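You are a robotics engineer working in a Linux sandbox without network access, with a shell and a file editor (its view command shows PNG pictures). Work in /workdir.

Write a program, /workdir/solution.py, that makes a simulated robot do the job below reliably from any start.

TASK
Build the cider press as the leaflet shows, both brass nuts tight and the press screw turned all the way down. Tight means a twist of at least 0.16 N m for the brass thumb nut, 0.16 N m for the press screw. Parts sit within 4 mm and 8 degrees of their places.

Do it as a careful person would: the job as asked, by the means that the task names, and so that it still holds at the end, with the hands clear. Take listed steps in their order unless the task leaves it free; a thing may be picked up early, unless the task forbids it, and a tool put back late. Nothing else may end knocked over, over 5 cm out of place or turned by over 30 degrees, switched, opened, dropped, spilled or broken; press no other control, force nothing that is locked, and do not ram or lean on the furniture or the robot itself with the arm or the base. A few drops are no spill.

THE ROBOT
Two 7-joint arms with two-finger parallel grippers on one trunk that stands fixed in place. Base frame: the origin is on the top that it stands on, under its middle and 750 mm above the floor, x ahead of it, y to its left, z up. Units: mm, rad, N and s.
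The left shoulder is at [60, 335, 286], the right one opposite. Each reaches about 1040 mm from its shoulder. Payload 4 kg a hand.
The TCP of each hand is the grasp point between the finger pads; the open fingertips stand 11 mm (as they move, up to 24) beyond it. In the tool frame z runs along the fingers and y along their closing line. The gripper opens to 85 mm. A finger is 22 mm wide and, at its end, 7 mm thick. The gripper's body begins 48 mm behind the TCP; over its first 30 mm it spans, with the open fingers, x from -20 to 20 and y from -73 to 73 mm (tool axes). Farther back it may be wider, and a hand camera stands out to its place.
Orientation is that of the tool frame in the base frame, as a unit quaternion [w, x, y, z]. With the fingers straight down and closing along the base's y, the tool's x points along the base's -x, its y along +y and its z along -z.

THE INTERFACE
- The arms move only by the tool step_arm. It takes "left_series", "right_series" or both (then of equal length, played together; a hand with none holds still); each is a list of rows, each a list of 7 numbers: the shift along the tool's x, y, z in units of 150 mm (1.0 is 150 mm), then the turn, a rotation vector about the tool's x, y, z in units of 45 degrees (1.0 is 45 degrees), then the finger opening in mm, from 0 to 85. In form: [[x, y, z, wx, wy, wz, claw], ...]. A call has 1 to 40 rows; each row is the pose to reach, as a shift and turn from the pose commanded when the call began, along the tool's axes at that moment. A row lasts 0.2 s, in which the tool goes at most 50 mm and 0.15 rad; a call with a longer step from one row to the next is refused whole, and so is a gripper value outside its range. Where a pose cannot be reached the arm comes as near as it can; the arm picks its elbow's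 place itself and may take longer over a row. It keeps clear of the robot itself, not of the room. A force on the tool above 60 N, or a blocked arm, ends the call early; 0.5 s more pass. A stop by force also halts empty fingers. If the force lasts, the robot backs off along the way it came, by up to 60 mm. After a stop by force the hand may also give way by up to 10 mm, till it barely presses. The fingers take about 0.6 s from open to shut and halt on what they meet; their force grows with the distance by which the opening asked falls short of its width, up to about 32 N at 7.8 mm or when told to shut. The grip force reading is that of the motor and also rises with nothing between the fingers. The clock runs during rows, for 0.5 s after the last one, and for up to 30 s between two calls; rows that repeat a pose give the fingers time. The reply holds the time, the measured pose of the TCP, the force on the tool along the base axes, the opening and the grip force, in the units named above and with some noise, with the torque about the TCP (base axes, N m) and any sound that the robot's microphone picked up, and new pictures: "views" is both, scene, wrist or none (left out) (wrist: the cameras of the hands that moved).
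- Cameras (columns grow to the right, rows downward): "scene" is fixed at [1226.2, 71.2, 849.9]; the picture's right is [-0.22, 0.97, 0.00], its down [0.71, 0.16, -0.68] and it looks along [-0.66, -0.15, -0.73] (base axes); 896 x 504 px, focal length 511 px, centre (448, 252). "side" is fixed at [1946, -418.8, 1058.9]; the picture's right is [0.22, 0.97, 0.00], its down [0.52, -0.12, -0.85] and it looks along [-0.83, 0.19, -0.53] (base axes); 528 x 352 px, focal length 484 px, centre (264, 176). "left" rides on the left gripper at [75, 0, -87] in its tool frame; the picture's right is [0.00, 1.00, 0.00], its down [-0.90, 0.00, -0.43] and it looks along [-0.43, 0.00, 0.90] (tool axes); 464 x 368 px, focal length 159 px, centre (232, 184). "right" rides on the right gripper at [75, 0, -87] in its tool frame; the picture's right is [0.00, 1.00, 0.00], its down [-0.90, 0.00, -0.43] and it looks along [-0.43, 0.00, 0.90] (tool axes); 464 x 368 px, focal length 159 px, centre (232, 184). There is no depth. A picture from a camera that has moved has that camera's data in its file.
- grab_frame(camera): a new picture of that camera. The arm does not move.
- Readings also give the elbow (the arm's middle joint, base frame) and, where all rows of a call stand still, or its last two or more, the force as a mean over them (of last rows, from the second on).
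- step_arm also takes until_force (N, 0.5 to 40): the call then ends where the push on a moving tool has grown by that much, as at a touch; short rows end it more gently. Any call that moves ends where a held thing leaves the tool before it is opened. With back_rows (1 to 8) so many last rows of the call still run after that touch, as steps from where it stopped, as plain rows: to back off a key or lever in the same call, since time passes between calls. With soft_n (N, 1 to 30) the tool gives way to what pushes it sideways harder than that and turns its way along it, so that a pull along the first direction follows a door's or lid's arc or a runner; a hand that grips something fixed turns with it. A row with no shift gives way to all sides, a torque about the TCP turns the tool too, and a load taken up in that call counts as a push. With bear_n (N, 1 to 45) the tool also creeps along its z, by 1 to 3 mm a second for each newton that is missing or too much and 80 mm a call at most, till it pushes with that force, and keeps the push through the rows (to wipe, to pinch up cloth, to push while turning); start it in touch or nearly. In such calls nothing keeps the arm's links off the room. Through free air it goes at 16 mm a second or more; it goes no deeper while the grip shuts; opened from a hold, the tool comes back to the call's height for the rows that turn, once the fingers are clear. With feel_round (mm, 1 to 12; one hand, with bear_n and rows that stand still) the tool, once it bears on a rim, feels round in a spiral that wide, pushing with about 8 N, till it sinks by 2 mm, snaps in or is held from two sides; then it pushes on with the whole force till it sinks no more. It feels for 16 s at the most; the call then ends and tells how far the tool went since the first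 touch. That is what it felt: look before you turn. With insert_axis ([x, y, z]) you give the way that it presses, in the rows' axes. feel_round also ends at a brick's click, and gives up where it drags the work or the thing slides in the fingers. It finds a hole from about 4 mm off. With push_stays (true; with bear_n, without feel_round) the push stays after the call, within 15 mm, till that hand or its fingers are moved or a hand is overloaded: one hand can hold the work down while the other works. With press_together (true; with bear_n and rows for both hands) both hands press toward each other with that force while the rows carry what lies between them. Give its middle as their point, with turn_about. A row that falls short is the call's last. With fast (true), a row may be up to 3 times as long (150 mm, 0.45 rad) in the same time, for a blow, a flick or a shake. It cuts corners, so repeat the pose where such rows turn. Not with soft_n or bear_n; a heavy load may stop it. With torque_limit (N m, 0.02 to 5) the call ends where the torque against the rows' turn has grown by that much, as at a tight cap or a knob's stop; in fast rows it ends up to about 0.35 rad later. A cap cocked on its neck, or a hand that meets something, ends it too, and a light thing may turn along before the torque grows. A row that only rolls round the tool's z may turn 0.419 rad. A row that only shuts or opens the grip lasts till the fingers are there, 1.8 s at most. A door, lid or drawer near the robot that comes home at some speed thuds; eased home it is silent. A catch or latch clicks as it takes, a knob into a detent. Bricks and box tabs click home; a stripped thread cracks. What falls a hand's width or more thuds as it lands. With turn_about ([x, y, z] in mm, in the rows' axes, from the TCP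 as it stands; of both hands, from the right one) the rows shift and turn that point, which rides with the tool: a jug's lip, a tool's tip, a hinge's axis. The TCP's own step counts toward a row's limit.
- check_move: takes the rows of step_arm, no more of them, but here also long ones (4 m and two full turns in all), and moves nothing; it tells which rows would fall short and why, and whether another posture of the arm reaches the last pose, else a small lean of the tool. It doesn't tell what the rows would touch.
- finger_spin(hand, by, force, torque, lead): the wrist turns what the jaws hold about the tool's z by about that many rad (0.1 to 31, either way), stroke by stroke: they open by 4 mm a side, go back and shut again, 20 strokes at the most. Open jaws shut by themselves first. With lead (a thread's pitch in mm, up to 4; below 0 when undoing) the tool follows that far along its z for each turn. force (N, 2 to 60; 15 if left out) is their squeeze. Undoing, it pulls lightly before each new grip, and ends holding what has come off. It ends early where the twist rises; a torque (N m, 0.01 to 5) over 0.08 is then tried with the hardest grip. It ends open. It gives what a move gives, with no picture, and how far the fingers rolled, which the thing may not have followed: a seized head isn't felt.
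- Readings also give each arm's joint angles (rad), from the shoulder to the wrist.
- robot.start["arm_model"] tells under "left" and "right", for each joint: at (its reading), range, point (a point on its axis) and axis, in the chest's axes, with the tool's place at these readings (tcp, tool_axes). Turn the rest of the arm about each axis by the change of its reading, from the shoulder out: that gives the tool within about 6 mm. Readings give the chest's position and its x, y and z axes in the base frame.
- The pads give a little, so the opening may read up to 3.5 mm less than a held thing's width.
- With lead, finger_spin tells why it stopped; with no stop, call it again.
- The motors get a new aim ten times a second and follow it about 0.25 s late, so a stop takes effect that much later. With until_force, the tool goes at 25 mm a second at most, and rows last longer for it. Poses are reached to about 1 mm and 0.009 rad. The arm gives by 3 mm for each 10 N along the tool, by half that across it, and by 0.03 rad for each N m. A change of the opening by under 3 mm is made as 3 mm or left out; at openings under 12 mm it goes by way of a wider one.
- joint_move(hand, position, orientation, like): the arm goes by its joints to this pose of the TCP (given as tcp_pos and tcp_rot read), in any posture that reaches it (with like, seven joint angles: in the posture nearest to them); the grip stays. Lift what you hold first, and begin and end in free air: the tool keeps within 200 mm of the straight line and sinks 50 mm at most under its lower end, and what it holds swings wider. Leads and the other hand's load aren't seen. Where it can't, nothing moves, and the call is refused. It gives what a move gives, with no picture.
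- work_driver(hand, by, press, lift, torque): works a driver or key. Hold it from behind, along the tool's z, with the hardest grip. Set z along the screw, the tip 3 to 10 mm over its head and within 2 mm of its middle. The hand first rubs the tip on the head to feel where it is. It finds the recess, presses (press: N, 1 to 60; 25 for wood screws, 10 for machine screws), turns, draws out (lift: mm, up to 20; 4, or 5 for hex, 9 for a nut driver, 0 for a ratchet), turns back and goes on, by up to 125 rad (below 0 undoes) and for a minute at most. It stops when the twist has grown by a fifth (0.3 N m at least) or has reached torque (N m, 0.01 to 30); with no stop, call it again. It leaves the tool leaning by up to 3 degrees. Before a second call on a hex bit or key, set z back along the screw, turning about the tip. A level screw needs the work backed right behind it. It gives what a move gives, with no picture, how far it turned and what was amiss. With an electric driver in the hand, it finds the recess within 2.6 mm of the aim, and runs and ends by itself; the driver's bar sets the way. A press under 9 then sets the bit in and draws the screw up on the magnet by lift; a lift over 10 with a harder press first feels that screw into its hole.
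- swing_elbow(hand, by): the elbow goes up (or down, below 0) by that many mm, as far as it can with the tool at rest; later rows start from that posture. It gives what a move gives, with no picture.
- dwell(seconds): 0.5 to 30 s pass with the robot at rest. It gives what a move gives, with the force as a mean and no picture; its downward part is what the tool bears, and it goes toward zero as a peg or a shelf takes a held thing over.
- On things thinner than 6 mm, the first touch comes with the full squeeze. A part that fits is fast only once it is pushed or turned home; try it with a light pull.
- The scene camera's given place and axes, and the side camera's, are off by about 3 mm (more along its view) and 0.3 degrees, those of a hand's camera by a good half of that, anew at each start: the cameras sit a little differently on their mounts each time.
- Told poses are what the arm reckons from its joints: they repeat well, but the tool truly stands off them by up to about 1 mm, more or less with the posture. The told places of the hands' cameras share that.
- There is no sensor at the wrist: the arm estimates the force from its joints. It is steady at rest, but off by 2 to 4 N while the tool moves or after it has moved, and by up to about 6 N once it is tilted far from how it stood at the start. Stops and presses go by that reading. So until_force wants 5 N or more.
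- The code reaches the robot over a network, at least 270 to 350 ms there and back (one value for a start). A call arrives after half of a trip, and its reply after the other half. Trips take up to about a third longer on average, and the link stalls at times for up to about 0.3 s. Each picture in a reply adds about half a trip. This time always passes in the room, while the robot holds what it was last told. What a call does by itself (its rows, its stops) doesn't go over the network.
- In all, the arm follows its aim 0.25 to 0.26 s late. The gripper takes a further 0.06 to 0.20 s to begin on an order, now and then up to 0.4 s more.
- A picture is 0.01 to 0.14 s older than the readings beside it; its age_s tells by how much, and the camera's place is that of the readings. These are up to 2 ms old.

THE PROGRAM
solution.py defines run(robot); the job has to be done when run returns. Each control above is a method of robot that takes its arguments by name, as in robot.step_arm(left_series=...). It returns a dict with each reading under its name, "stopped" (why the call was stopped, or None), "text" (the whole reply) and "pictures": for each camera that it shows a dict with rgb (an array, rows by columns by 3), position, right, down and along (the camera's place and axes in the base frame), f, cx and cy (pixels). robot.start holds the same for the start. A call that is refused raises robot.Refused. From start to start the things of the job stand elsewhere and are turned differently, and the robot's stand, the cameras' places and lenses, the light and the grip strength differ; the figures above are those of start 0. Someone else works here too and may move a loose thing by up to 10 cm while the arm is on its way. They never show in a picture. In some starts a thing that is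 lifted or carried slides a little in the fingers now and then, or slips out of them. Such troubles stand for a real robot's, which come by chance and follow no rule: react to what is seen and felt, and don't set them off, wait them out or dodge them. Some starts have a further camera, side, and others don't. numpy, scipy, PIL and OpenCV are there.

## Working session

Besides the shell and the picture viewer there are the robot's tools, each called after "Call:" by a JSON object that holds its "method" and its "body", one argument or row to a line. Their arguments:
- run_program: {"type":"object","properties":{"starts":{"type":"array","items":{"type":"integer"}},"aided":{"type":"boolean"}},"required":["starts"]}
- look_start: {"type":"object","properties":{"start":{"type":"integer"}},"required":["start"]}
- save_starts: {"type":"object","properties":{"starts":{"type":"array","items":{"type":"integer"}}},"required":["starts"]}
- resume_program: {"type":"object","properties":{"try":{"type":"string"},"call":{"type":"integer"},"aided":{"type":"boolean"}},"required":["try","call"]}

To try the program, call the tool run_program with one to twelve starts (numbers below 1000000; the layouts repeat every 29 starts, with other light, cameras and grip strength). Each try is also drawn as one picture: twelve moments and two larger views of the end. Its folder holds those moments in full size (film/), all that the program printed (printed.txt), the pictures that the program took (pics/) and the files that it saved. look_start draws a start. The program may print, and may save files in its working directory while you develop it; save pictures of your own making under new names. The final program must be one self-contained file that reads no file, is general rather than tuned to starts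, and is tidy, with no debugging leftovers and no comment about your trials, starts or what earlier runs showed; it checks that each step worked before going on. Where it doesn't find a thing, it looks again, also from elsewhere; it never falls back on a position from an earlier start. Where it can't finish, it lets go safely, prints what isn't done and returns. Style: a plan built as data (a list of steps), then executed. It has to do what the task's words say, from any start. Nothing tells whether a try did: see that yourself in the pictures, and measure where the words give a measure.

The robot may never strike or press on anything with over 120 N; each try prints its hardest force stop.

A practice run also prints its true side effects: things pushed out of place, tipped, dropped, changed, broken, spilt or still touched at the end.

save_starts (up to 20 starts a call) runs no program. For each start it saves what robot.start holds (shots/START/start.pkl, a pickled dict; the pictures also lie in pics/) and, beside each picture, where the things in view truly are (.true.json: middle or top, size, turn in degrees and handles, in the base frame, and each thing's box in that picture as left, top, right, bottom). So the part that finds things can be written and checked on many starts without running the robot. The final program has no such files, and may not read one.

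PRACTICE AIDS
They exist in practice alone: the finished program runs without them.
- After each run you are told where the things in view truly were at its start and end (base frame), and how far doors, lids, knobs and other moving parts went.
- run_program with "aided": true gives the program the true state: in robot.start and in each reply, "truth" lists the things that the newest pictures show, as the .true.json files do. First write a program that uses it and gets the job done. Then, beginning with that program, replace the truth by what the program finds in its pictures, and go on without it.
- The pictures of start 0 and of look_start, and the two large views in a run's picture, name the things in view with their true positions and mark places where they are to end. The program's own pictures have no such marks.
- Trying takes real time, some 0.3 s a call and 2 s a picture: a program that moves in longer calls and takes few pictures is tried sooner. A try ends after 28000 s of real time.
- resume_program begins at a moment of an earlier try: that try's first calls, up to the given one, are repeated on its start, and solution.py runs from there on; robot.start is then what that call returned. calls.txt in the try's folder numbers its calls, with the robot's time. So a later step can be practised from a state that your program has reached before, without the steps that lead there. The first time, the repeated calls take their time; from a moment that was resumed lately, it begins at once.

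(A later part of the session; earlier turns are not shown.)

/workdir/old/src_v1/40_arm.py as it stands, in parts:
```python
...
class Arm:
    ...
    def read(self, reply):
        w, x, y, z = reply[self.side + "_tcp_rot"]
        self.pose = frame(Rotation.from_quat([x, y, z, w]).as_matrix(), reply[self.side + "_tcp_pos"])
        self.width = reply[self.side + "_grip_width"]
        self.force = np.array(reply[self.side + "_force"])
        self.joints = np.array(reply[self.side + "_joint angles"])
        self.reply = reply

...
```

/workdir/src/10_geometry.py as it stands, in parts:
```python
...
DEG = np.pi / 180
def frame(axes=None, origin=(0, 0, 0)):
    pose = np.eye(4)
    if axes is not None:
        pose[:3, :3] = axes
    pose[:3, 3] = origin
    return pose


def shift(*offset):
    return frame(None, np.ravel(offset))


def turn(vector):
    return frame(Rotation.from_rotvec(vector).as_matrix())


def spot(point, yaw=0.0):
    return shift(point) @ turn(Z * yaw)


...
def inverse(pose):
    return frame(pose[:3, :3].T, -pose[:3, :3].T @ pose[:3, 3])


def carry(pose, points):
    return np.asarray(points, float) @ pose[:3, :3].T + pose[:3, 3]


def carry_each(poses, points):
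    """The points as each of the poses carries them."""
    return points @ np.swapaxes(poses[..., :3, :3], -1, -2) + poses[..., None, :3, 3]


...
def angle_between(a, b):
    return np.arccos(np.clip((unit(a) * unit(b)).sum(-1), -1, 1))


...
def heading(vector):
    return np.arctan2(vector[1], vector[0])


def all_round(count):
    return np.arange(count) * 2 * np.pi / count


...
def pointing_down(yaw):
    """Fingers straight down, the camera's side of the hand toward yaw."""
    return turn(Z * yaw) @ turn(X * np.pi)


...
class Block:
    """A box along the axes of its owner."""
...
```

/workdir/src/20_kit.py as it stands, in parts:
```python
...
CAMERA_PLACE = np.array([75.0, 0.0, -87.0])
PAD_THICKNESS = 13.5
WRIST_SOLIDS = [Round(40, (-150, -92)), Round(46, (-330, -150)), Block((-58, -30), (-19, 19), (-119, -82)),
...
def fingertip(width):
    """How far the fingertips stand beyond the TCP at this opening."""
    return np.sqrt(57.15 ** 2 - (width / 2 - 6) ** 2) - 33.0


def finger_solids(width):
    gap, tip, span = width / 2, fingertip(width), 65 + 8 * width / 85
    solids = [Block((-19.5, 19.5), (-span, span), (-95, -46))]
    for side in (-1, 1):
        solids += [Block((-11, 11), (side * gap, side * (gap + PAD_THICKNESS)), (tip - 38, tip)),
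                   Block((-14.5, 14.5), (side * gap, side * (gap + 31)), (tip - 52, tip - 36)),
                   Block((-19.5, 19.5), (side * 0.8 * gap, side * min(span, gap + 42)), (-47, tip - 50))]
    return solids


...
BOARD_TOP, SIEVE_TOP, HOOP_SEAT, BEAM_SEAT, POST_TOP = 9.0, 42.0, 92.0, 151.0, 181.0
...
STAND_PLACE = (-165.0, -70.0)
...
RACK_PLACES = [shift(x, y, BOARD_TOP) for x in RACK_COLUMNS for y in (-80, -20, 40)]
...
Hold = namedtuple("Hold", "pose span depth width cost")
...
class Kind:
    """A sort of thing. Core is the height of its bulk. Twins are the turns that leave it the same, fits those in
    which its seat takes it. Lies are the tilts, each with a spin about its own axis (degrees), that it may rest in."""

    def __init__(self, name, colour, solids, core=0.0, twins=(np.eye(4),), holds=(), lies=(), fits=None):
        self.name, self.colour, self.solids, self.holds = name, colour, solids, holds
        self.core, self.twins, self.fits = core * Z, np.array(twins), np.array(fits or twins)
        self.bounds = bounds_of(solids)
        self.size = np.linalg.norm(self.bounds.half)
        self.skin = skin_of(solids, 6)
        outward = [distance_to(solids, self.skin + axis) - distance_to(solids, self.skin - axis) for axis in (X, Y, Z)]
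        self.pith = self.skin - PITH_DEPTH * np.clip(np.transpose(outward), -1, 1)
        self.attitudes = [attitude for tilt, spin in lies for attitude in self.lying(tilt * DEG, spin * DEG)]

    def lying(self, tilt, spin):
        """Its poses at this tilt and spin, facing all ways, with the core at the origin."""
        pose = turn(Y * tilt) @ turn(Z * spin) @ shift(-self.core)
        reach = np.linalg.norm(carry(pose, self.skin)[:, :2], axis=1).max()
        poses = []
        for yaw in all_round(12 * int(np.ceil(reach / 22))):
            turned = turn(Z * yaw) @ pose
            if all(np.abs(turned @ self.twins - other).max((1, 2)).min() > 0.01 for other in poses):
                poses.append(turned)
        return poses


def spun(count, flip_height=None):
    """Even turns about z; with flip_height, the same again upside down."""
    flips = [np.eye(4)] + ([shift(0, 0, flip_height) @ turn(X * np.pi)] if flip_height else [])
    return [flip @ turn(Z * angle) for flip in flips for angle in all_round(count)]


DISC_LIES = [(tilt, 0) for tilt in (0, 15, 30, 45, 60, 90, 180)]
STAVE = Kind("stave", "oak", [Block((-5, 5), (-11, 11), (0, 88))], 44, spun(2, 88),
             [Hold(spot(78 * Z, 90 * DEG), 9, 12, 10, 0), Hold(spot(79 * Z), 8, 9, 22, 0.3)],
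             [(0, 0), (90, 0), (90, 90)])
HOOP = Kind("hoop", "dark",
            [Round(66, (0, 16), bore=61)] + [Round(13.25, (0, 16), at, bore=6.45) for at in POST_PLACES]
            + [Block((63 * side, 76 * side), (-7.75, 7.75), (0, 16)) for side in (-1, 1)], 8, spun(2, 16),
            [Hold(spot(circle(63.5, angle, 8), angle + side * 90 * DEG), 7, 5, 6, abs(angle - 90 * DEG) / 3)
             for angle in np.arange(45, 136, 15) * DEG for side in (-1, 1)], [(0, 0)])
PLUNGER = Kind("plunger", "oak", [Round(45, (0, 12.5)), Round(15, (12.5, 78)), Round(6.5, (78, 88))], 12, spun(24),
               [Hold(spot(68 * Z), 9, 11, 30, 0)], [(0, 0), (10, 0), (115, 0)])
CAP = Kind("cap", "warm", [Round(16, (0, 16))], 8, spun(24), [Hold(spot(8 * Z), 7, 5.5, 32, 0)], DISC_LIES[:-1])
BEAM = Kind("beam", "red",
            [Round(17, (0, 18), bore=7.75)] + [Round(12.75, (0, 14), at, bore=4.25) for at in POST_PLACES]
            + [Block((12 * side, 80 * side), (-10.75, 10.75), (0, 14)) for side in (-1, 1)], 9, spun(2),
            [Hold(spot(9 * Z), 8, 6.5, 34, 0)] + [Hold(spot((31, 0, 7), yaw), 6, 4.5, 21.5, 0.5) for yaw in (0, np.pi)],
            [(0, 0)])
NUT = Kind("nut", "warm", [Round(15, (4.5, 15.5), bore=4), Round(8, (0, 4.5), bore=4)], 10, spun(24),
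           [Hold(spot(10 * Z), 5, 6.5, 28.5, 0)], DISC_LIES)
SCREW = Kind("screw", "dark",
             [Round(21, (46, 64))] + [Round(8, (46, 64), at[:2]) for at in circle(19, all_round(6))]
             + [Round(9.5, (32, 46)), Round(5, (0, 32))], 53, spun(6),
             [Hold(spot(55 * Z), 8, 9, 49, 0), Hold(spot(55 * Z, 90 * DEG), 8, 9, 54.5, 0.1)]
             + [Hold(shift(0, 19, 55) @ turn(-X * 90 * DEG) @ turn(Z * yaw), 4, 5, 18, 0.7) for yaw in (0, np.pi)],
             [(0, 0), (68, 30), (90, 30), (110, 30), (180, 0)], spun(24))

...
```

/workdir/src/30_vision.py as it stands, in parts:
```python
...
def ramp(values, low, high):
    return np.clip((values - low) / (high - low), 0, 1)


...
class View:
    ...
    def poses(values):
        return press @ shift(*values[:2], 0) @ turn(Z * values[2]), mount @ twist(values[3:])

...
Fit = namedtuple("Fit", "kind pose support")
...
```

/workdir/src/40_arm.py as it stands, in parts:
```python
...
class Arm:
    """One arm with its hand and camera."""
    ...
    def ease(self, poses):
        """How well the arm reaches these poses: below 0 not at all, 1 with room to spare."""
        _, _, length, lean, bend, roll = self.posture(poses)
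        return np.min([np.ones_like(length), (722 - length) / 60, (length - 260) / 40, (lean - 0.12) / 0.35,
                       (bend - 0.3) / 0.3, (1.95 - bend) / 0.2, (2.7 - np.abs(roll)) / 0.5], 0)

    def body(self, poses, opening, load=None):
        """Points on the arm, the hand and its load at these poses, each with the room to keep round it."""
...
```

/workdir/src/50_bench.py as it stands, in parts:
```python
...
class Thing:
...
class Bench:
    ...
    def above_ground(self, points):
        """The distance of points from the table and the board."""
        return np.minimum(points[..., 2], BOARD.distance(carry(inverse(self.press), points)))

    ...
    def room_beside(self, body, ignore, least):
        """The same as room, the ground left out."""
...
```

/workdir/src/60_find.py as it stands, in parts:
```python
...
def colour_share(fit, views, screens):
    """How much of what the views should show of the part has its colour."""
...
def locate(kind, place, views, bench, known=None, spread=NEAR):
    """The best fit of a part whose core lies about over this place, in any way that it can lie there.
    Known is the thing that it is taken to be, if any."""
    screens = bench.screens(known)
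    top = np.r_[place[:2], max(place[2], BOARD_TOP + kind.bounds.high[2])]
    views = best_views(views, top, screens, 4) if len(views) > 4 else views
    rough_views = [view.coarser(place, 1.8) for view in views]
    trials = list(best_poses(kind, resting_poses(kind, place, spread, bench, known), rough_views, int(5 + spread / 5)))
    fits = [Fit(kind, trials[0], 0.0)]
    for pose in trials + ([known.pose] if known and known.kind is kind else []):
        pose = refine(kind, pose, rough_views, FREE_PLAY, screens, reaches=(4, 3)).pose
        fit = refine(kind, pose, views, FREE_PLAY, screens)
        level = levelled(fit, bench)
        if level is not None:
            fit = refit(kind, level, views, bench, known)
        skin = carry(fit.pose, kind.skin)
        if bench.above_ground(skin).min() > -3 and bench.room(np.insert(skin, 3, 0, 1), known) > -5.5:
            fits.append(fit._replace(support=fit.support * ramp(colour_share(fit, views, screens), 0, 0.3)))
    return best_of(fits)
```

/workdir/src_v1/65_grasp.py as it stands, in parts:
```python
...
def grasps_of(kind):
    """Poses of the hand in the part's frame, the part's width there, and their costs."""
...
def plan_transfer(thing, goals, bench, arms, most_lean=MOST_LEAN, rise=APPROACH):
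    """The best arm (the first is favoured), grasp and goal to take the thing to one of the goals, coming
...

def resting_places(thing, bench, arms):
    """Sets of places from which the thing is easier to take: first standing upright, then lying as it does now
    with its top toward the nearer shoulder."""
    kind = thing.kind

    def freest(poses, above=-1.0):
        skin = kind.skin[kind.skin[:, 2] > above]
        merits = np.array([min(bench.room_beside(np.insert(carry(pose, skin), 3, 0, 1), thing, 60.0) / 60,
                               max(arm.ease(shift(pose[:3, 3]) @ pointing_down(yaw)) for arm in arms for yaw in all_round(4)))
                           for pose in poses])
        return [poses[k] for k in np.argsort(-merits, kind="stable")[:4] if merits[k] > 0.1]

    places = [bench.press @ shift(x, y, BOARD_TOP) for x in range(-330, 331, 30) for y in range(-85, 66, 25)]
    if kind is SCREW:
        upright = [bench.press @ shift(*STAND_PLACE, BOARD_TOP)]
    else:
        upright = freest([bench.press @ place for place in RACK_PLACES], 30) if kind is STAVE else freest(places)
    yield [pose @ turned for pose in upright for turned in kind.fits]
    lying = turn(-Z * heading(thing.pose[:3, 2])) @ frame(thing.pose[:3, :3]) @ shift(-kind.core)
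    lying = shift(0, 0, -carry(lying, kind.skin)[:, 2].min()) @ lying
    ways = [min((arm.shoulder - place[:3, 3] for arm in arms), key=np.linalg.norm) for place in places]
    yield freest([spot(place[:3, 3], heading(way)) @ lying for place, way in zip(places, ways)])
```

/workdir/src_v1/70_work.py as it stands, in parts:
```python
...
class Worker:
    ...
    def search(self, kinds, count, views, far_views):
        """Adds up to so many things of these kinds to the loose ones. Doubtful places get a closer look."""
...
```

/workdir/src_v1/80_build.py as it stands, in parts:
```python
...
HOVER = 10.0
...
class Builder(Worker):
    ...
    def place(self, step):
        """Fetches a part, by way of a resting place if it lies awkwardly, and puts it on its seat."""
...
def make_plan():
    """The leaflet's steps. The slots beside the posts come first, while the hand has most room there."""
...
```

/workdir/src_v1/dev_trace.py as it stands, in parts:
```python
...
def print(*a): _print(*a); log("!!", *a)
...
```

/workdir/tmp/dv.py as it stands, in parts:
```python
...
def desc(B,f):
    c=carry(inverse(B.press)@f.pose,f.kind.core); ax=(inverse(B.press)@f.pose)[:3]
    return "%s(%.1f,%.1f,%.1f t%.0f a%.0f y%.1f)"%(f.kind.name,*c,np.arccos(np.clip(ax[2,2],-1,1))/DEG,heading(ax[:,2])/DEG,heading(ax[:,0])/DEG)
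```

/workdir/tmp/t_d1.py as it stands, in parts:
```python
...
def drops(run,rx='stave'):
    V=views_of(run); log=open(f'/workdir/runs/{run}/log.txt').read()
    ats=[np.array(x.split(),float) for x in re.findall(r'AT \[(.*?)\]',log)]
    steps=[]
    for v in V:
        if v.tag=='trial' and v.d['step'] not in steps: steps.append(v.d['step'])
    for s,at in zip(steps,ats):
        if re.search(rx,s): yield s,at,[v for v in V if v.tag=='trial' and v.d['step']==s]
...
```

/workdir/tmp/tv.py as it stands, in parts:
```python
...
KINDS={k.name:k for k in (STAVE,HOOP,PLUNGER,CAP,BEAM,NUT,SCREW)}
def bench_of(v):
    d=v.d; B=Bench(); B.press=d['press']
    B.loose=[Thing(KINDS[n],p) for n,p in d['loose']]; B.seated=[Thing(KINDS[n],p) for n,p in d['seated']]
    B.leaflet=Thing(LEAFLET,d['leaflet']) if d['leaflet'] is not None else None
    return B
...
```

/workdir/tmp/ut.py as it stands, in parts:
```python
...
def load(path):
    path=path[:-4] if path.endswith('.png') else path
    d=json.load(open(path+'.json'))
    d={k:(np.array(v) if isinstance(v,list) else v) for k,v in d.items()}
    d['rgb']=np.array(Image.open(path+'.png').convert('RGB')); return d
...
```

```bash
cd /workdir/tmp; cat o1.txt o2.txt; ps aux --sort=-rss | head -4 | cut -c1-150; python -c "
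from dv import *
for k in (STAVE,HOOP,PLUNGER,CAP,BEAM,NUT,SCREW): print(k.name,len(k.attitudes),len(k.skin))"
```

```text
0 hoop(174.8,21.1,17.0 t0 a43 y60.2) s0.67 m0.37 29s at [162.  18.] [([175.0, 20.0, 17.0], 0)]
0 plunger(-2.6,-1.3,54.4 t0 a42 y-0.0) s0.56 m0.41 75s at [ 1. -1.] [([-3.0, -2.0, 86.0], 0)]
0 cap(118.4,-74.4,25.1 t95 a26 y-150.4) s0.63 m0.44 36s at [-4. -0.] [([119.0, -75.0, 25.0], 84)]
0 beam(180.4,-24.6,35.7 t4 a-45 y177.1) s0.63 m0.51 22s at [124. -16.] [([180.0, -25.0, 36.0], 4)]
0 nut(281.7,-7.1,14.7 t179 a123 y-180.0) s0.51 m0.39 32s at [317. -28.] []
0 screw(-63.9,19.6,69.1 t124 a72 y-179.6) s0.43 m0.23 71s at [11.  3.] []
2 hoop(199.5,71.2,17.0 t0 a51 y6.5) s0.45 m0.23 34s at [133.  90.] [([199.0, 70.0, 17.0], 0)]
2 plunger(-189.5,149.5,45.5 t111 a-149 y45.6) s0.55 m0.41 71s at [-82.  33.] [([-214.0, 135.0, 35.0], 110)]
2 cap(17.4,-50.9,49.1 t2 a-102 y-28.8) s0.63 m0.42 36s at [ 16. -33.] [([16.0, -50.0, 50.0], 0)]
2 beam(252.6,-36.6,18.0 t0 a8 y-179.7) s0.69 m0.56 24s at [217. -26.] [([252.0, -38.0, 18.0], 0)]
2 nut(376.1,-94.5,19.0 t0 a180 y153.5) s0.60 m0.42 33s at [342. -86.] []
2 nut(161.5,-88.9,14.3 t178 a-141 y-180.0) s0.55 m0.47 27s at [153. -38.] []
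3 hoop(264.6,46.2,17.0 t0 a-157 y0.2) s0.55 m0.44 29s at [216. -16.] [([265.0, 47.0, 17.0], 0)]
3 cap(-1.9,-0.8,48.2 t2 a-149 y149.4) s0.57 m0.34 29s at [1. 0.] [([-2.0, -1.0, 50.0], 0)]
3 beam(267.0,-62.7,18.0 t0 a4 y-0.0) s0.64 m0.55 28s at [233. -55.] [([267.0, -63.0, 18.0], 0)]
3 nut(252.5,98.9,22.1 t90 a103 y-91.0) s0.44 m0.41 33s at [245.  15.] []
3 nut(220.2,-66.8,32.7 t4 a41 y95.9) s0.63 m0.54 31s at [147. -32.] []
3 screw(-207.3,-84.5,34.1 t67 a-86 y-29.0) s0.36 m0.26 66s at [-151. -101.] []
5 hoop(77.0,34.5,38.6 t15 a24 y61.1) s0.62 m0.47 31s at [ 69. -16.] [([77.0, 34.0, 39.0], 15)]
5 plunger(-21.9,26.6,83.8 t111 a-87 y52.4) s0.18 m0.18 68s at [-66.  27.] [([-115.0, 163.0, 31.0], 111)]
5 cap(137.1,-105.4,17.0 t0 a23 y-34.6) s0.61 m0.62 34s at [ 98. -90.] [([136.0, -106.0, 17.0], 0)]
5 beam(249.3,-29.2,18.0 t0 a165 y1.6) s0.69 m0.52 24s at [186. -22.] [([249.0, -30.0, 18.0], 0)]
5 nut(293.0,-68.6,14.2 t179 a-118 y180.0) s0.58 m0.45 33s at [278. -90.] []
5 nut(84.1,-90.9,22.3 t90 a165 y-105.2) s0.45 m0.45 31s at [130. -74.] []
8 hoop(19.9,6.3,112.2 t40 a141 y154.7) s0.28 m0.18 32s at [35. 54.] [([22.0, 3.0, 106.0], 36)]
8 plunger(-56.1,41.2,66.5 t39 a175 y155.0) s0.45 m0.37 50s at [-0. -1.] [([-76.0, 43.0, 88.0], 40)]
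8 cap(134.6,-113.9,17.0 t0 a73 y-179.1) s0.70 m0.60 16s at [113. -98.] [([135.0, -114.0, 17.0], 0)]
8 beam(244.6,-67.7,18.0 t0 a103 y22.1) s0.63 m0.51 14s at [226. -29.] [([245.0, -68.0, 18.0], 0)]
8 nut(199.9,-34.5,19.0 t0 a85 y89.9) s0.66 m0.53 16s at [212. -31.] []
8 nut(200.1,-34.6,19.0 t0 a-3 y90.5) s0.66 m0.65 16s at [229. -90.] []
8 screw(-14.3,-21.6,71.5 t82 a-1 y16.9) s0.19 m0.09 38s at [ -48. -141.] []
USER       PID %CPU %MEM    VSZ   RSS TTY      STAT START   TIME COMMAND
root         1  0.2  0.3  66072 13700 ?        S<Ll Jan01   1:12 /process_api --firecracker-init --addr 0.0.0.0:2024 --max-ws-buffer-size 32768 --bloc
agent     8745  0.0  0.1   7112  4212 ?        R    07:19   0:00 ps aux --sort=-rss
stave 42 198
hoop 30 672
plunger 87 833
cap 61 124
beam 30 670
nut 62 116
screw 116 636
```

```bash
cd /workdir && python - <<'EOF'
def sub(p, a, b, n=1):
    s=open(p).read(); assert s.count(a)>=1, (p,a); 
    if n==1: assert s.count(a)==1,(p,a,s.count(a))
    open(p,'w').write(s.replace(a,b))
# --- kit
sub('src/20_kit.py','''             [Hold(spot(78 * Z, 90 * DEG), 9, 12, 10, 0), Hold(spot(79 * Z), 8, 9, 22, 0.3)],
''','''             [Hold(spot(78 * Z, 90 * DEG), 9, 12, 10, 0), Hold(spot(79 * Z), 8, 9, 22, 0.3)]
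             + [Hold(spot(z * Z, yaw), 9, 9, width, 1) for z in (44, 60) for yaw, width in ((90 * DEG, 10), (0, 22))],
''')
# --- grasp
s=open('src/65_grasp.py').read()
i=s.index('def resting_places')
s=s[:i]+'''def resting_places(thing, bench, arms):
    """Sets of places from which the thing is easier to take, the best first: upright; on its side, if it is
    upside down; and lying as it does now, with its top toward the nearer shoulder."""
    kind = thing.kind

    def freest(poses, above=-1.0):
        skin = np.insert(kind.skin[kind.skin[:, 2] > above], 3, 0, 1)
        merits = []
        for pose in poses:
            room = bench.room_beside(np.c_[carry(pose, skin[:, :3]), skin[:, 3]], thing, 80.0)
            hands = np.array([shift(pose[:3, 3]) @ pointing_down(yaw) for yaw in all_round(4)])
            merits.append(min(room / 80, max(arm.ease(hands).max() for arm in arms)))
        return [poses[k] for k in np.argsort(-np.array(merits), kind="stable")[:4] if merits[k] > 0.1]

    def laid(attitude):
        """The freest places with the thing lying in this attitude, its top toward the nearer shoulder."""
        lying = turn(-Z * heading(attitude[:3, 2])) @ frame(attitude[:3, :3]) @ shift(-kind.core)
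        lying = shift(0, 0, -carry(lying, kind.skin)[:, 2].min()) @ lying
        ways = [min((arm.shoulder - place[:3, 3] for arm in arms), key=np.linalg.norm) for place in places]
        return freest([spot(place[:3, 3], heading(way)) @ lying for place, way in zip(places, ways)])

    places = [bench.press @ shift(x, y, BOARD_TOP) for x in range(-330, 331, 30) for y in range(-85, 66, 25)]
    if kind is SCREW:
        upright = [bench.press @ shift(*STAND_PLACE, BOARD_TOP)]
    else:
        upright = freest([bench.press @ place for place in RACK_PLACES], 30) if kind is STAVE else freest(places)
    yield [pose @ turned for pose in upright for turned in kind.fits]
    if kind is STAVE:
        yield [pose @ twin for pose in laid(turn(Y * 90 * DEG)) for twin in kind.twins]
    elif thing.pose[2, 2] < -0.7:
        yield [pose @ turn(X * yaw) @ turned for pose in laid(turn(Y * 90 * DEG) @ turn(Z * 30 * DEG))
               for yaw in [0] for turned in kind.twins]
    else:
        yield laid(thing.pose)
'''
open('src/65_grasp.py','w').write(s)
EOF
cat > tmp/t_pd.py <<'EOF'
# plan the way of dropped parts to their seats
from t_d1 import *
class Rob: pass
r=Rob(); r.start=pickle.load(open('/workdir/shots/0/start.pkl','rb'))
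arms=[Arm(r,'right'),Arm(r,'left')]
plan={s.title:s for s in make_plan()}
CASES=[(r,s,'stave',p,1) for r,s,p in pickle.load(open('true_a.pkl','rb'))+pickle.load(open('true_b.pkl','rb'))]+pickle.load(open('d7a.pkl','rb'))+pickle.load(open('d7b.pkl','rb'))
def cases(runs,rx):
  for run in runs:
    D={s:vs for s,at,vs in drops(run,'.')}
    for rr,s,name,p,sup in CASES:
        if rr==run and re.search(rx,name) and sup>.25:
            B=bench_of(D[s][0]); th=Thing(KINDS[name],p); B.loose.append(th); yield run,s,B,th,D[s]
if __name__=='__main__':
  for run,s,B,th,vs in cases(sys.argv[2:],sys.argv[1]):
        step=plan[s]; line=[run[-1],desc(B,th)]; t=time.time()
        for rep in range(4):
            goals=shift(0,0,step.let_go)@B.press@step.seat@step.kind.fits
            tr=plan_transfer(th,goals,B,arms,step.most_lean,step.mouth-step.let_go+HOVER); final=bool(tr)
            if not tr: tr=next(filter(None,(plan_transfer(th,np.array(g),B,arms) for g in resting_places(th,B,arms) if g)),None)
            if not tr: line.append('NONE'); break
            pk,pl=th.pose@tr.grasp,tr.goal@tr.grasp
            line.append('%s w%.0f z%.0f %.0f/%.0f'%(tr.arm.side[0],tr.width,carry(tr.grasp,(0,0,fingertip(tr.width)))[2],angle_between(pk[:3,2],-Z)/DEG,angle_between(pl[:3,2],-Z)/DEG))
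            th.pose=tr.goal
            if final: line.append('OK'); break
            line.append('-> t%.0f'%(angle_between(th.pose[:3,2],Z)/DEG))
        print(*line,'%.0fs'%(time.time()-t),flush=True)
EOF
cd tmp; (timeout 550 python t_pd.py . 022_start0 022_start2  > o1.txt 2>&1 &  timeout 550 python t_pd.py . 022_start3 022_start5 022_start8 > o2.txt 2>&1; wait); cat o1.txt o2.txt
```

```text
0 stave(-112.3,75.0,19.6 t90 a-95 y-5.0) NONE 1s
0 stave(-219.2,40.0,24.9 t79 a131 y151.6) NONE 9s
0 stave(-305.6,-55.0,20.0 t89 a89 y178.8) NONE 1s
0 stave(-257.9,19.4,52.7 t0 a33 y6.6) l w10 z66 0/0 OK 0s
0 stave(-193.1,-70.7,35.4 t79 a7 y9.2) l w22 z85 11/0 -> t90 l w22 z79 0/0 -> t90 l w22 z79 0/0 -> t90 l w22 z79 0/0 -> t90 15s
0 stave(-322.9,24.9,19.4 t90 a90 y-180.0) NONE 0s
0 hoop(174.8,21.1,17.0 t0 a43 y60.2) l w6 z3 0/0 OK 0s
0 plunger(-2.6,-1.3,54.4 t0 a42 y-0.0) r w30 z57 0/0 OK 0s
0 cap(118.4,-74.4,25.1 t95 a26 y-150.4) NONE 2s
0 beam(180.4,-24.6,35.7 t4 a-45 y177.1) l w34 z2 4/0 OK 0s
0 nut(281.7,-7.1,14.7 t179 a123 y-180.0) NONE 1s
0 screw(-63.9,19.6,69.1 t124 a72 y-179.6) r w18 z55 36/36 -> t124 r w49 z53 49/49 -> t124 r w49 z53 49/49 -> t124 r w49 z53 49/49 -> t124 7s
2 stave(13.7,-2.3,46.1 t90 a165 y-13.8) NONE 15s
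2 stave(13.7,52.0,70.5 t1 a-77 y68.2) r w10 z66 1/0 OK 0s
2 stave(-98.2,104.5,19.8 t90 a-112 y-22.5) NONE 1s
2 stave(-140.2,-52.4,52.4 t0 a-42 y49.1) r w10 z66 0/0 OK 0s
2 stave(-322.7,-23.2,52.7 t1 a16 y0.5) l w10 z66 1/0 OK 0s
2 stave(-322.4,-78.6,19.4 t90 a-90 y0.3) NONE 0s
2 stave(-322.5,20.0,53.1 t0 a168 y-0.4) l w10 z66 0/0 OK 0s
2 hoop(199.5,71.2,17.0 t0 a51 y6.5) l w6 z3 0/0 OK 0s
2 plunger(-189.5,149.5,45.5 t111 a-149 y45.6) l w30 z67 36/36 -> t111 r w30 z66 36/36 -> t111 r w30 z66 36/36 -> t111 r w30 z66 36/36 -> t111 13s
2 cap(17.4,-50.9,49.1 t2 a-102 y-28.8) r w32 z4 2/0 OK 1s
2 beam(252.6,-36.6,18.0 t0 a8 y-179.7) l w34 z2 0/0 OK 0s
2 nut(376.1,-94.5,19.0 t0 a180 y153.5) l w28 z7 20/20 -> t0 l w28 z4 0/0 OK 2s
2 nut(161.5,-88.9,14.3 t178 a-141 y-180.0) NONE 1s
3 stave(-238.5,-80.6,52.9 t1 a-83 y178.8) r w10 z66 11/10 OK 0s
3 stave(-234.4,41.1,52.7 t7 a-5 y-4.1) r w10 z66 12/10 OK 0s
3 stave(-172.6,-34.6,52.9 t0 a132 y-171.4) r w10 z66 10/10 OK 0s
3 stave(-110.3,11.6,51.9 t19 a-29 y-29.1) r w22 z71 39/20 -> t0 l w10 z66 0/0 OK 27s
3 stave(-364.5,-78.8,52.7 t0 a122 y0.1) l w10 z66 0/0 OK 0s
3 stave(-76.8,-14.4,70.7 t0 a-100 y-84.2) r w22 z72 10/10 -> t0 l w10 z66 0/0 OK 11s
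3 hoop(264.6,46.2,17.0 t0 a-157 y0.2) l w6 z3 0/0 OK 0s
3 cap(-1.9,-0.8,48.2 t2 a-149 y149.4) NONE 33s
3 beam(267.0,-62.7,18.0 t0 a4 y-0.0) l w34 z2 0/0 OK 0s
3 nut(252.5,98.9,22.1 t90 a103 y-91.0) l w28 z11 40/50 -> t0 l w28 z4 0/0 OK 0s
3 nut(220.2,-66.8,32.7 t4 a41 y95.9) l w28 z4 4/0 OK 0s
3 screw(-207.3,-84.5,34.1 t67 a-86 y-29.0) r w49 z57 27/60 OK 1s
5 stave(19.8,38.3,46.4 t90 a78 y94.5) r w22 z75 40/50 -> t0 r w10 z66 10/10 OK 8s
5 stave(-39.5,45.2,47.0 t90 a-174 y123.6) l w22 z9 1/0 -> t90 l w22 z9 0/0 -> t90 l w22 z9 0/0 -> t90 l w22 z9 0/0 -> t90 14s
5 stave(-181.4,-28.3,13.8 t90 a166 y76.3) NONE 0s
5 stave(20.8,34.5,46.3 t90 a77 y32.1) r w22 z77 40/50 OK 1s
5 stave(-165.1,-59.6,76.8 t0 a-31 y125.2) r w10 z66 0/0 OK 0s
5 stave(-104.3,-100.6,13.6 t90 a165 y-103.1) NONE 0s
5 stave(24.3,38.0,46.4 t89 a78 y48.9) r w22 z81 39/50 OK 3s
5 stave(-30.5,-20.8,85.4 t0 a-131 y-50.1) r w10 z74 30/30 OK 3s
5 hoop(77.0,34.5,38.6 t15 a24 y61.1) l w6 z3 15/0 OK 1s
5 cap(137.1,-105.4,17.0 t0 a23 y-34.6) l w32 z2 0/0 OK 0s
5 beam(249.3,-29.2,18.0 t0 a165 y1.6) l w34 z2 0/0 OK 0s
5 nut(293.0,-68.6,14.2 t179 a-118 y180.0) NONE 1s
5 nut(84.1,-90.9,22.3 t90 a165 y-105.2) NONE 1s
8 stave(-27.7,95.3,32.1 t113 a85 y-84.0) r w22 z79 24/0 -> t90 l w22 z79 0/0 -> t90 l w22 z79 0/0 -> t90 l w22 z79 0/0 -> t90 3s
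8 stave(4.5,2.5,46.5 t90 a16 y102.3) NONE 8s
8 stave(-182.1,11.6,20.1 t90 a169 y-101.1) NONE 0s
8 stave(-272.5,-37.9,66.8 t0 a38 y15.4) l w10 z66 0/0 OK 0s
8 stave(-191.2,-8.4,26.1 t93 a-6 y-143.0) l w22 z22 4/0 -> t90 l w22 z9 0/0 -> t90 l w22 z9 0/0 -> t90 l w22 z9 0/0 -> t90 5s
8 stave(-181.5,8.2,13.8 t90 a-1 y13.1) NONE 1s
8 stave(-58.0,-21.0,48.4 t70 a5 y34.2) r w22 z58 14/60 OK 6s
8 stave(-363.4,38.4,53.1 t0 a13 y-2.1) l w10 z66 0/0 OK 0s
8 hoop(19.9,6.3,112.2 t40 a141 y154.7) r w6 z3 40/0 OK 1s
8 plunger(-56.1,41.2,66.5 t39 a175 y155.0) l w30 z57 39/0 OK 0s
8 cap(134.6,-113.9,17.0 t0 a73 y-179.1) l w32 z2 0/0 OK 1s
8 beam(244.6,-67.7,18.0 t0 a103 y22.1) l w34 z2 0/0 OK 0s
8 nut(199.9,-34.5,19.0 t0 a85 y89.9) l w28 z4 0/0 OK 0s
8 nut(200.1,-34.6,19.0 t0 a-3 y90.5) l w28 z4 0/0 OK 0s
```

```bash
cd /workdir/tmp && cat > t_pd2.py <<'EOF'
from t_pd import *
def why(th,B):
    grasps,widths,costs=grasps_of(th.kind)
    corners = np.stack([np.stack([x + 0 * widths, y * (widths / 2 + PAD_THICKNESS), fingertip(widths)], -1) for x, y in itertools.product((-11, 11), (-1, 1))], 1)
    picks=th.pose@grasps
    ok=B.above_ground(carry_each(picks,corners)).min(-1)>.8
    lean=angle_between(picks[:,:3,2],-Z)/DEG
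    ok&=lean<70
    e=np.array([a.ease(picks) for a in arms]); ok2=ok&(e.max(0)>0)
    res={}
    for g in np.flatnonzero(ok2)[:600]:
        A=arms[e[:,g].argmax()]
        shut=B.room(A.body([picks[g]],widths[g]),th,3.5)
        op=B.room(A.body([picks[g]@shift(0,0,-b) for b in (0,14,28,45)],widths[g]+9),enough=3.5) if shut>0 else -9
        key=(int(widths[g]),int(round(lean[g]/10)*10)); res[key]=max(res.get(key,(-99,-99)),(round(min(shut,op),1),round(shut,1)))
    print('   ',ok.sum(),ok2.sum(),' '.join('w%d l%d:%.1f/%.1f'%(*k,*v) for k,v in sorted(res.items())))
for run,s,B,th,vs in cases(sys.argv[2:],sys.argv[1]):
    if angle_between(th.pose[:3,2],Z)>60*DEG: print(run[-1],desc(B,th)); why(th,B)
EOF
python t_pd2.py 'stave|nut|cap' 022_start0 022_start5 022_start8 | cut -c1-330
```

```text
0 stave(-112.3,75.0,19.6 t90 a-95 y-5.0)
    416 380 w10 l0:2.0/3.5 w10 l10:-9.6/-9.6 w10 l20:1.5/2.0 w10 l30:-1.6/0.2 w10 l40:-9.0/-4.3 w10 l50:-9.0/-8.5 w10 l60:-26.7/-26.7 w10 l70:-40.0/-40.0
0 stave(-219.2,40.0,24.9 t79 a131 y151.6)
    796 692 w22 l10:-9.0/-0.7 w22 l20:-9.0/-0.2 w22 l30:-0.2/0.3 w22 l40:0.1/0.3 w22 l50:0.1/0.1 w22 l60:-9.0/-3.9 w22 l70:-9.0/-6.7
0 stave(-305.6,-55.0,20.0 t89 a89 y178.8)
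    154 148 w10 l10:-9.0/-2.5 w10 l20:-9.0/-2.4 w10 l30:-9.0/-7.2 w10 l60:-26.9/-26.9 w10 l70:-40.2/-40.2
0 stave(-193.1,-70.7,35.4 t79 a7 y9.2)
    1128 922 w22 l0:1.9/1.9 w22 l10:1.3/1.3 w22 l20:0.7/0.7 w22 l30:-9.0/-0.6 w22 l40:-9.0/-3.5 w22 l50:-9.0/-4.8 w22 l60:-9.0/-6.9 w22 l70:-13.6/-13.6
0 stave(-322.9,24.9,19.4 t90 a90 y-180.0)
    0 0 
0 cap(118.4,-74.4,25.1 t95 a26 y-150.4)
    286 284 w32 l0:-9.0/-5.7 w32 l20:0.7/0.7 w32 l30:-9.0/-4.2 w32 l40:-9.0/-0.0 w32 l50:-9.0/-0.4 w32 l60:-9.0/-1.5 w32 l70:-15.8/-15.8
0 nut(281.7,-7.1,14.7 t179 a123 y-180.0)
    0 0 
5 stave(19.8,38.3,46.4 t90 a78 y94.5)
    1126 1100 w22 l0:2.0/3.5 w22 l10:2.0/3.5 w22 l20:-9.0/-2.2 w22 l30:2.0/3.5 w22 l40:2.0/3.5 w22 l50:-9.0/-3.5 w22 l60:-9.0/-2.0 w22 l70:-42.3/-42.3
5 stave(-39.5,45.2,47.0 t90 a-174 y123.6)
    1126 1126 w22 l0:1.1/1.1 w22 l10:-9.0/-3.6 w22 l20:-9.0/-0.1 w22 l30:-9.0/-2.4 w22 l40:-9.0/-3.2 w22 l50:-9.0/-4.9 w22 l60:-9.0/-4.0 w22 l70:-15.0/-15.0
5 stave(-181.4,-28.3,13.8 t90 a166 y76.3)
    0 0 
5 stave(20.8,34.5,46.3 t90 a77 y32.1)
    1126 1124 w22 l0:1.5/1.5 w22 l10:2.0/2.6 w22 l20:-9.0/-3.9 w22 l30:2.0/3.5 w22 l40:2.0/3.5 w22 l50:-9.0/-3.7 w22 l60:-9.0/-2.1 w22 l70:-41.1/-41.1
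5 stave(-104.3,-100.6,13.6 t90 a165 y-103.1)
    0 0 
5 stave(24.3,38.0,46.4 t89 a78 y48.9)
    1126 1121 w22 l0:2.0/3.5 w22 l10:2.0/3.5 w22 l20:-9.0/-4.0 w22 l30:2.0/3.5 w22 l40:2.0/3.5 w22 l50:-9.0/-3.6 w22 l60:-9.0/-4.9 w22 l70:-40.9/-40.9
5 nut(293.0,-68.6,14.2 t179 a-118 y180.0)
    0 0 
5 nut(84.1,-90.9,22.3 t90 a165 y-105.2)
    218 218 w28 l0:-9.0/-7.8 w28 l10:-9.0/-3.7 w28 l20:-9.0/-4.5 w28 l30:-9.0/-5.4 w28 l40:-9.0/-5.9 w28 l50:-9.0/-5.4 w28 l60:-17.6/-17.6 w28 l70:-19.4/-19.4
8 stave(-27.7,95.3,32.1 t113 a85 y-84.0)
    1476 1312 w10 l70:-16.3/-16.3 w22 l10:2.0/3.5 w22 l20:2.0/3.5 w22 l30:-9.0/-4.1 w22 l40:0.2/0.8 w22 l50:-9.0/-4.8 w22 l60:-9.0/-5.8 w22 l70:-12.6/-12.6
8 stave(4.5,2.5,46.5 t90 a16 y102.3)
    1126 1126 w22 l0:-9.0/-4.2 w22 l10:-9.0/-4.8 w22 l20:-9.0/-4.8 w22 l30:-9.0/-4.9 w22 l40:-9.0/-5.0 w22 l50:-9.0/-5.1 w22 l60:-9.0/-6.6 w22 l70:-9.0/-6.7
8 stave(-182.1,11.6,20.1 t90 a169 y-101.1)
    0 0 
8 stave(-191.2,-8.4,26.1 t93 a-6 y-143.0)
    954 954 w22 l0:-9.0/-1.9 w22 l10:2.0/3.5 w22 l20:-9.0/-5.1 w22 l30:2.0/3.5 w22 l40:0.8/0.8 w22 l50:-9.0/-3.8 w22 l60:-9.4/-9.4 w22 l70:-10.3/-10.3
8 stave(-181.5,8.2,13.8 t90 a-1 y13.1)
    56 56 w22 l0:-0.0/0.1
8 stave(-58.0,-21.0,48.4 t70 a5 y34.2)
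    1516 1516 w10 l70:-12.9/-12.9 w22 l10:2.0/3.5 w22 l20:2.0/3.5 w22 l30:-9.0/-5.3 w22 l40:-9.0/-6.0 w22 l50:-9.0/-7.0 w22 l60:-9.0/-6.7 w22 l70:-9.5/-9.5
```

```bash
cd /workdir/tmp && cat > t_pd3.py <<'EOF'
from t_pd import *
for run,s,B,th,vs in cases(['022_start8'],'stave'):
    if abs(carry(inverse(B.press),th.core)[0]+182)>1: continue
    print(desc(B,th)); print(inverse(B.press)@th.pose)
    grasps,widths,costs=grasps_of(th.kind)
    corners = np.stack([np.stack([x + 0 * widths, y * (widths / 2 + PAD_THICKNESS), fingertip(widths)], -1) for x, y in itertools.product((-11, 11), (-1, 1))], 1)
    picks=th.pose@grasps
    g=B.above_ground(carry_each(picks,corners)).min(-1); lean=angle_between(picks[:,:3,2],-Z)/DEG
    for w in (10,22):
        for l in range(0,100,10):
            m=(widths==w)&(abs(lean-l)<5)
            if m.any(): print(w,l,g[m].max().round(1),end=' | ')
    print()
EOF
python t_pd3.py
```

```text
stave(-182.1,11.6,20.1 t90 a169 y-101.1)
[[  -0.12    0.16   -0.98 -139.02]
 [  -0.62    0.76    0.2     2.81]
 [   0.77    0.64    0.01   19.87]
 [   0.      0.      0.      1.  ]]
10 50 -5.4 | 10 60 -7.2 | 10 70 -7.3 | 10 80 -6.6 | 10 90 -10.0 | 22 40 -7.1 | 22 50 -9.7 | 22 60 -10.4 | 22 70 -8.9 | 22 80 -8.6 | 22 90 -12.8 | 
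stave(-181.5,8.2,13.8 t90 a-1 y13.1)
[[   0.01    0.01    1.   -225.51]
 [   0.      1.     -0.01    8.77]
 [  -1.      0.      0.01   13.46]
 [   0.      0.      0.      1.  ]]
10 90 -13.5 | 22 0 1.3 | 22 10 0.2 | 22 20 -0.1 | 22 30 -2.1 | 22 40 -2.9 | 22 50 -2.9 | 22 60 -1.2 | 22 70 -1.0 | 22 80 -0.6 | 22 90 -6.1 | 
```

```bash
cd /workdir && cat > src/65_grasp.py <<'EOF'


# ---------------------------------------------------------------- choosing a grasp

APPROACH, LET_GO_BY, AMPLE_ROOM, LEAST_ROOM = 45.0, 8.0, 3.5, 0.7
GRASP_TILTS = np.array([10, 20, 30, 40, 47, 54, 60, 75, 90]) * DEG
MOST_LEAN = 60 * DEG
Transfer = namedtuple("Transfer", "arm grasp width opening goal")


@functools.cache
def grasps_of(kind):
    """Poses of the hand in the part's frame, the part's width there, their costs, and the fingertips' corners.
    A tilted pad reaches past the hold's line with one corner, and down along it with the other."""
    layouts = [(0, PAD_HALF_WIDTH, share) for share in (1, 0.7, 0.4)]
    layouts += itertools.product(np.r_[GRASP_TILTS, -GRASP_TILTS], (3.6, 6.5, 9.5, 12, 15), (1.6, 1, 0.6))
    grasps = []
    for hold, (tilt, past, share) in itertools.product(kind.holds, layouts):
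        middle = (np.sign(tilt) * (past - PAD_HALF_WIDTH * np.cos(tilt)), 0,
                  share * hold.depth - PAD_HALF_WIDTH * abs(np.sin(tilt)))
        tips = pointing_down(0) @ shift(middle) @ turn(Y * tilt)
        across, _, beyond = carry(inverse(tips), np.linspace(-hold.span, hold.span, 9)[:, None] * Z).T
        covered = ramp(np.minimum(PAD_HALF_WIDTH - np.abs(across), -beyond), -1, 4).mean()
        cost = hold.cost + 1.2 * (1 - covered) + 0.03 * abs(across[4]) + 0.5 * np.sqrt(abs(tilt))
        corners = [(x * PAD_HALF_WIDTH, y * (hold.width / 2 + PAD_THICKNESS), fingertip(hold.width))
                   for x, y in itertools.product((-1, 1), repeat=2)]
        if covered > 0.5:
            grasps.append((hold.pose @ tips @ shift(0, 0, -fingertip(hold.width)), hold.width, cost, corners))
    return tuple(map(np.array, zip(*grasps)))


def best_with_room(hopes, room_of, to_beat):
    """The merit and number of the best choice. Each has a hope, which lack of room then lessens."""
    best = to_beat, None
    for k in np.argsort(-hopes, kind="stable"):
        if hopes[k] <= best[0] + 0.05:
            break
        room = room_of(k)
        if room > LEAST_ROOM and hopes[k] + np.sqrt(room / AMPLE_ROOM) - 1 > best[0]:
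            best = hopes[k] + np.sqrt(room / AMPLE_ROOM) - 1, k
    return best


def plan_transfer(thing, goals, bench, arms, most_lean=MOST_LEAN, rise=APPROACH):
    """The best arm (the first is favoured), grasp and goal to take the thing to one of the goals, coming
    down on it from this far up with the hand leaning no more than this; None if there is no way."""
    twins = thing.kind.twins
    grasps, widths, costs, corners = grasps_of(thing.kind)
    picks, places = thing.pose @ twins @ grasps[:, None], goals @ grasps[:, None]

    def hopes_at(poses, lean):
        usable = bench.above_ground(carry_each(poses, corners[:, None])).min(-1) > LEAST_ROOM
        usable &= angle_between(poses[..., :3, 2], -Z) < lean + 2 * DEG
        ease = np.array([arm.ease(poses) for arm in arms])
        hopes = np.where(usable & (ease > 0), np.sqrt(np.maximum(ease, 0)) - costs[:, None], -np.inf)
        return hopes - 0.1 * np.arange(len(arms))[:, None, None]

    def room_to_pick(arm, pose, width):
        """The room that the hand has on its way in, and the opening that gives it most."""
        way = [pose @ shift(0, 0, -back) for back in (0, 14, 28, APPROACH)]
        shut = bench.room(arm.body([pose], width), thing, AMPLE_ROOM)
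        if shut <= LEAST_ROOM:
            return shut, width
        return max((bench.room(arm.body(way, opening), enough=shut), opening) for opening in width + (9, 14))

    def room_to_place(arm, pose, width):
        room = bench.room(arm.body([pose, pose @ shift(0, 0, -20)], width + LET_GO_BY), thing, AMPLE_ROOM)
        way = [shift(0, 0, height) @ pose for height in np.arange(0, rise, 20)]
        return room if room <= LEAST_ROOM else bench.room(arm.body(way, width), thing, room)

    pick_hopes, place_hopes = hopes_at(picks, 70 * DEG), hopes_at(places, most_lean)
    hopes = np.minimum(pick_hopes.max(-1), place_hopes.max(-1))
    best, best_merit = None, -np.inf
    for a, g in zip(*np.unravel_index(np.argsort(-hopes, None, kind="stable"), hopes.shape)):
        if hopes[a, g] <= best_merit + 0.05:
            break
        arm, width = arms[a], widths[g]
        pick_merit, i = best_with_room(pick_hopes[a, g], lambda i: room_to_pick(arm, picks[g, i], width)[0], best_merit)
        if i is not None:
            merit, k = best_with_room(place_hopes[a, g], lambda k: room_to_place(arm, places[g, k], width), best_merit)
            if k is not None:
                opening = room_to_pick(arm, picks[g, i], width)[1]
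                best = Transfer(arm, twins[i] @ grasps[g], width, opening, goals[k] @ inverse(twins[i]))
                best_merit = min(pick_merit, merit)
    return best


def resting_places(thing, bench, arms):
    """Sets of places from which the thing is easier to take, the best first: upright, then lying on its side
    with its top toward the nearer shoulder."""
    kind = thing.kind
    places = [bench.press @ shift(x, y, BOARD_TOP) for x in range(-330, 331, 30) for y in range(-85, 66, 25)]

    def freest(poses, turns, above=-1.0):
        skin, merits = kind.skin[kind.skin[:, 2] > above], []
        for pose in poses:
            room = bench.room_beside(np.insert(carry(pose, skin), 3, 0, 1), thing, 80.0)
            hands = np.array([shift(pose[:3, 3]) @ pointing_down(yaw) for yaw in all_round(4)])
            merits.append(min(room / 80, max(arm.ease(hands).max() for arm in arms)))
        return [poses[k] @ turned for k in np.argsort(-np.array(merits), kind="stable")[:4] if merits[k] > 0.1
                for turned in turns]

    def laid(place):
        toward = min((arm.shoulder - place[:3, 3] for arm in arms), key=np.linalg.norm)
        return spot(place[:3, 3], heading(toward)) @ kind.on_side

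    if kind is SCREW:
        yield list(bench.press @ shift(*STAND_PLACE, BOARD_TOP) @ kind.fits)
    elif kind is STAVE:
        yield freest([bench.press @ place for place in RACK_PLACES], kind.fits, 30)
    else:
        yield freest(places, kind.fits)
    yield freest(list(map(laid, places)), kind.twins)
EOF
python - <<'EOF'
def sub(p, a, b, n=1):
    s=open(p).read(); assert s.count(a)==n,(p,a,s.count(a))
    open(p,'w').write(s.replace(a,b))
sub('src/10_geometry.py','PAD_THICKNESS = 13.5','PAD_HALF_WIDTH, PAD_THICKNESS = 11.0, 13.5')
sub('src/10_geometry.py','Block((-11, 11), (side * gap, side * (gap + PAD_THICKNESS)), (tip - 38, tip))','Block((-PAD_HALF_WIDTH, PAD_HALF_WIDTH), (side * gap, side * (gap + PAD_THICKNESS)), (tip - 38, tip))')
sub('src/20_kit.py','''             + [Hold(spot(z * Z, yaw), 9, 9, width, 1) for z in (44, 60) for yaw, width in ((90 * DEG, 10), (0, 22))],
             [(0, 0), (90, 0), (90, 90)])''','''             + [Hold(spot(z * Z, yaw), 3, 6, width, 1 + (80 - z) / 50)
                for z in (44, 60, 72, 81) for yaw, width in ((90 * DEG, 10), (0, 22))],
             [(0, 0), (90, 90), (90, 0)])''')
sub('src/20_kit.py','''    which its seat takes it. Lies are the tilts, each with a spin about its own axis (degrees), that it may rest in."""''',
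'''    which its seat takes it. Lies are the tilts, each with a spin about its own axis (degrees), that it may rest in;
    the last is how it is laid on its side."""''')
sub('src/20_kit.py','''        self.attitudes = [attitude for tilt, spin in lies for attitude in self.lying(tilt * DEG, spin * DEG)]

    def lying(self, tilt, spin):
        """Its poses at this tilt and spin, facing all ways, with the core at the origin."""
        pose = turn(Y * tilt) @ turn(Z * spin) @ shift(-self.core)
''','''        lies = [turn(Y * tilt * DEG) @ turn(Z * spin * DEG) @ shift(-self.core) for tilt, spin in lies]
        self.attitudes = [attitude for lie in lies for attitude in self.facing_all_ways(lie)]
        self.on_side = shift(0, 0, -carry(lies[-1], self.skin)[:, 2].min()) @ lies[-1]

    def facing_all_ways(self, pose):
''')
sub('src/20_kit.py','holds=(), lies=(), fits=None','holds=(), lies=((0, 0),), fits=None')
sub('src/20_kit.py','DISC_LIES = [(tilt, 0) for tilt in (0, 15, 30, 45, 60, 90, 180)]','DISC_LIES = [(tilt, 0) for tilt in (180, 0, 15, 30, 45, 60, 90)]\nFACE_ON = turn(-X * 90 * DEG)')
sub('src/20_kit.py','''[Hold(spot(68 * Z), 9, 11, 30, 0)], [(0, 0), (10, 0), (115, 0)])''','''[Hold(spot(68 * Z), 9, 11, 30, 0), Hold(spot(48 * Z), 9, 11, 30, 0.5)], [(0, 0), (10, 0), (111, 0)])''')
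sub('src/20_kit.py','''spun(24), [Hold(spot(8 * Z), 7, 5.5, 32, 0)], DISC_LIES[:-1])''','''spun(24),
           [Hold(spot(8 * Z), 7, 5.5, 32, 0), Hold(spot(8 * Z) @ FACE_ON, 4, 5, 16, 1)], DISC_LIES[1:])''')
sub('src/20_kit.py','''           [Hold(spot(10 * Z), 5, 6.5, 28.5, 0)], DISC_LIES)''','''           [Hold(spot(10 * Z), 5, 6.5, 28.5, 0), Hold(spot(10 * Z) @ turn(X * np.pi), 5, 4, 28.5, 0.2),
            Hold(spot(7.75 * Z) @ FACE_ON, 4, 5, 15.5, 1)], DISC_LIES)''')
sub('src/20_kit.py','''shift(0, 19, 55) @ turn(-X * 90 * DEG) @ turn(Z * yaw)''','''shift(0, 19, 55) @ FACE_ON @ turn(Z * yaw)''')
sub('src/20_kit.py','''[(0, 0), (68, 30), (90, 30), (110, 30), (180, 0)]''','''[(0, 0), (180, 0), (110, 30), (68, 30), (90, 30)]''')
sub('src/20_kit.py',''' for side in (-1, 1)], [(0, 0)])''',''' for side in (-1, 1)])''')
sub('src/20_kit.py','''for yaw in (0, np.pi)],
            [(0, 0)])''','''for yaw in (0, np.pi)])''')
sub('src/60_find.py','''        skin = carry(fit.pose, kind.skin)
        if bench.above_ground(skin).min() > -3 and bench.room(np.insert(skin, 3, 0, 1), known) > -5.5:
            fits.append(fit._replace(support=fit.support * ramp(colour_share(fit, views, screens), 0, 0.3)))
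''','''        skin = carry(fit.pose, kind.skin)
        sunk = max(-bench.above_ground(skin).min(), 0)
        if sunk < 3 and bench.room(np.insert(skin, 3, 0, 1), known) > -5.5:
            support = fit.support * ramp(colour_share(fit, views, screens), 0, 0.3)
            fits.append(Fit(kind, shift(0, 0, sunk) @ fit.pose, support))
''')
EOF
cd tmp; sed -i 's/th=Thing(KINDS\[name\],p);/th=Thing(KINDS[name],shift(0,0,max(0,-B.above_ground(carry(p,KINDS[name].skin)).min()))@p);/' t_pd.py
python -c "
from dv import *
for k in (STAVE,HOOP,PLUNGER,CAP,BEAM,NUT,SCREW): print(k.name,len(grasps_of(k)[0]))"
(timeout 550 python t_pd.py . 022_start0 022_start2  > o1.txt 2>&1 &  timeout 550 python t_pd.py . 022_start3 022_start5 022_start8 > o2.txt 2>&1; wait); cat o1.txt o2.txt | grep -v " t[0-9] .*OK 0s"
```

```text
Traceback (most recent call last):
  File "/workdir/tmp/t_pd.py", line 19, in <module>
    tr=plan_transfer(th,goals,B,arms,step.most_lean,step.mouth-step.let_go+HOVER); final=bool(tr)
  File "/workdir/src/65_grasp.py", line 48, in plan_transfer
    grasps, widths, costs, corners = grasps_of(thing.kind)
                                     ~~~~~~~~~^^^^^^^^^^^^
  File "/workdir/src/65_grasp.py", line 15, in grasps_of
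    layouts = [(0, PAD_HALF_WIDTH, share) for share in (1, 0.7, 0.4)]
                   ^^^^^^^^^^^^^^
NameError: name 'PAD_HALF_WIDTH' is not defined
Traceback (most recent call last):
  File "/workdir/tmp/t_pd.py", line 19, in <module>
    tr=plan_transfer(th,goals,B,arms,step.most_lean,step.mouth-step.let_go+HOVER); final=bool(tr)
  File "/workdir/src/65_grasp.py", line 48, in plan_transfer
    grasps, widths, costs, corners = grasps_of(thing.kind)
                                     ~~~~~~~~~^^^^^^^^^^^^
  File "/workdir/src/65_grasp.py", line 15, in grasps_of
    layouts = [(0, PAD_HALF_WIDTH, share) for share in (1, 0.7, 0.4)]
                   ^^^^^^^^^^^^^^
NameError: name 'PAD_HALF_WIDTH' is not definedTraceback (most recent call last):
  File "<stdin>", line 4, in <module>
  File "<stdin>", line 2, in sub
AssertionError: ('src/10_geometry.py', 'PAD_THICKNESS = 13.5', 0)
Traceback (most recent call last):
  File "<string>", line 3, in <module>
    for k in (STAVE,HOOP,PLUNGER,CAP,BEAM,NUT,SCREW): print(k.name,len(grasps_of(k)[0]))
                                                                       ~~~~~~~~~^^^
  File "/workdir/src/65_grasp.py", line 15, in grasps_of
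    layouts = [(0, PAD_HALF_WIDTH, share) for share in (1, 0.7, 0.4)]
                   ^^^^^^^^^^^^^^
NameError: name 'PAD_HALF_WIDTH' is not defined
```

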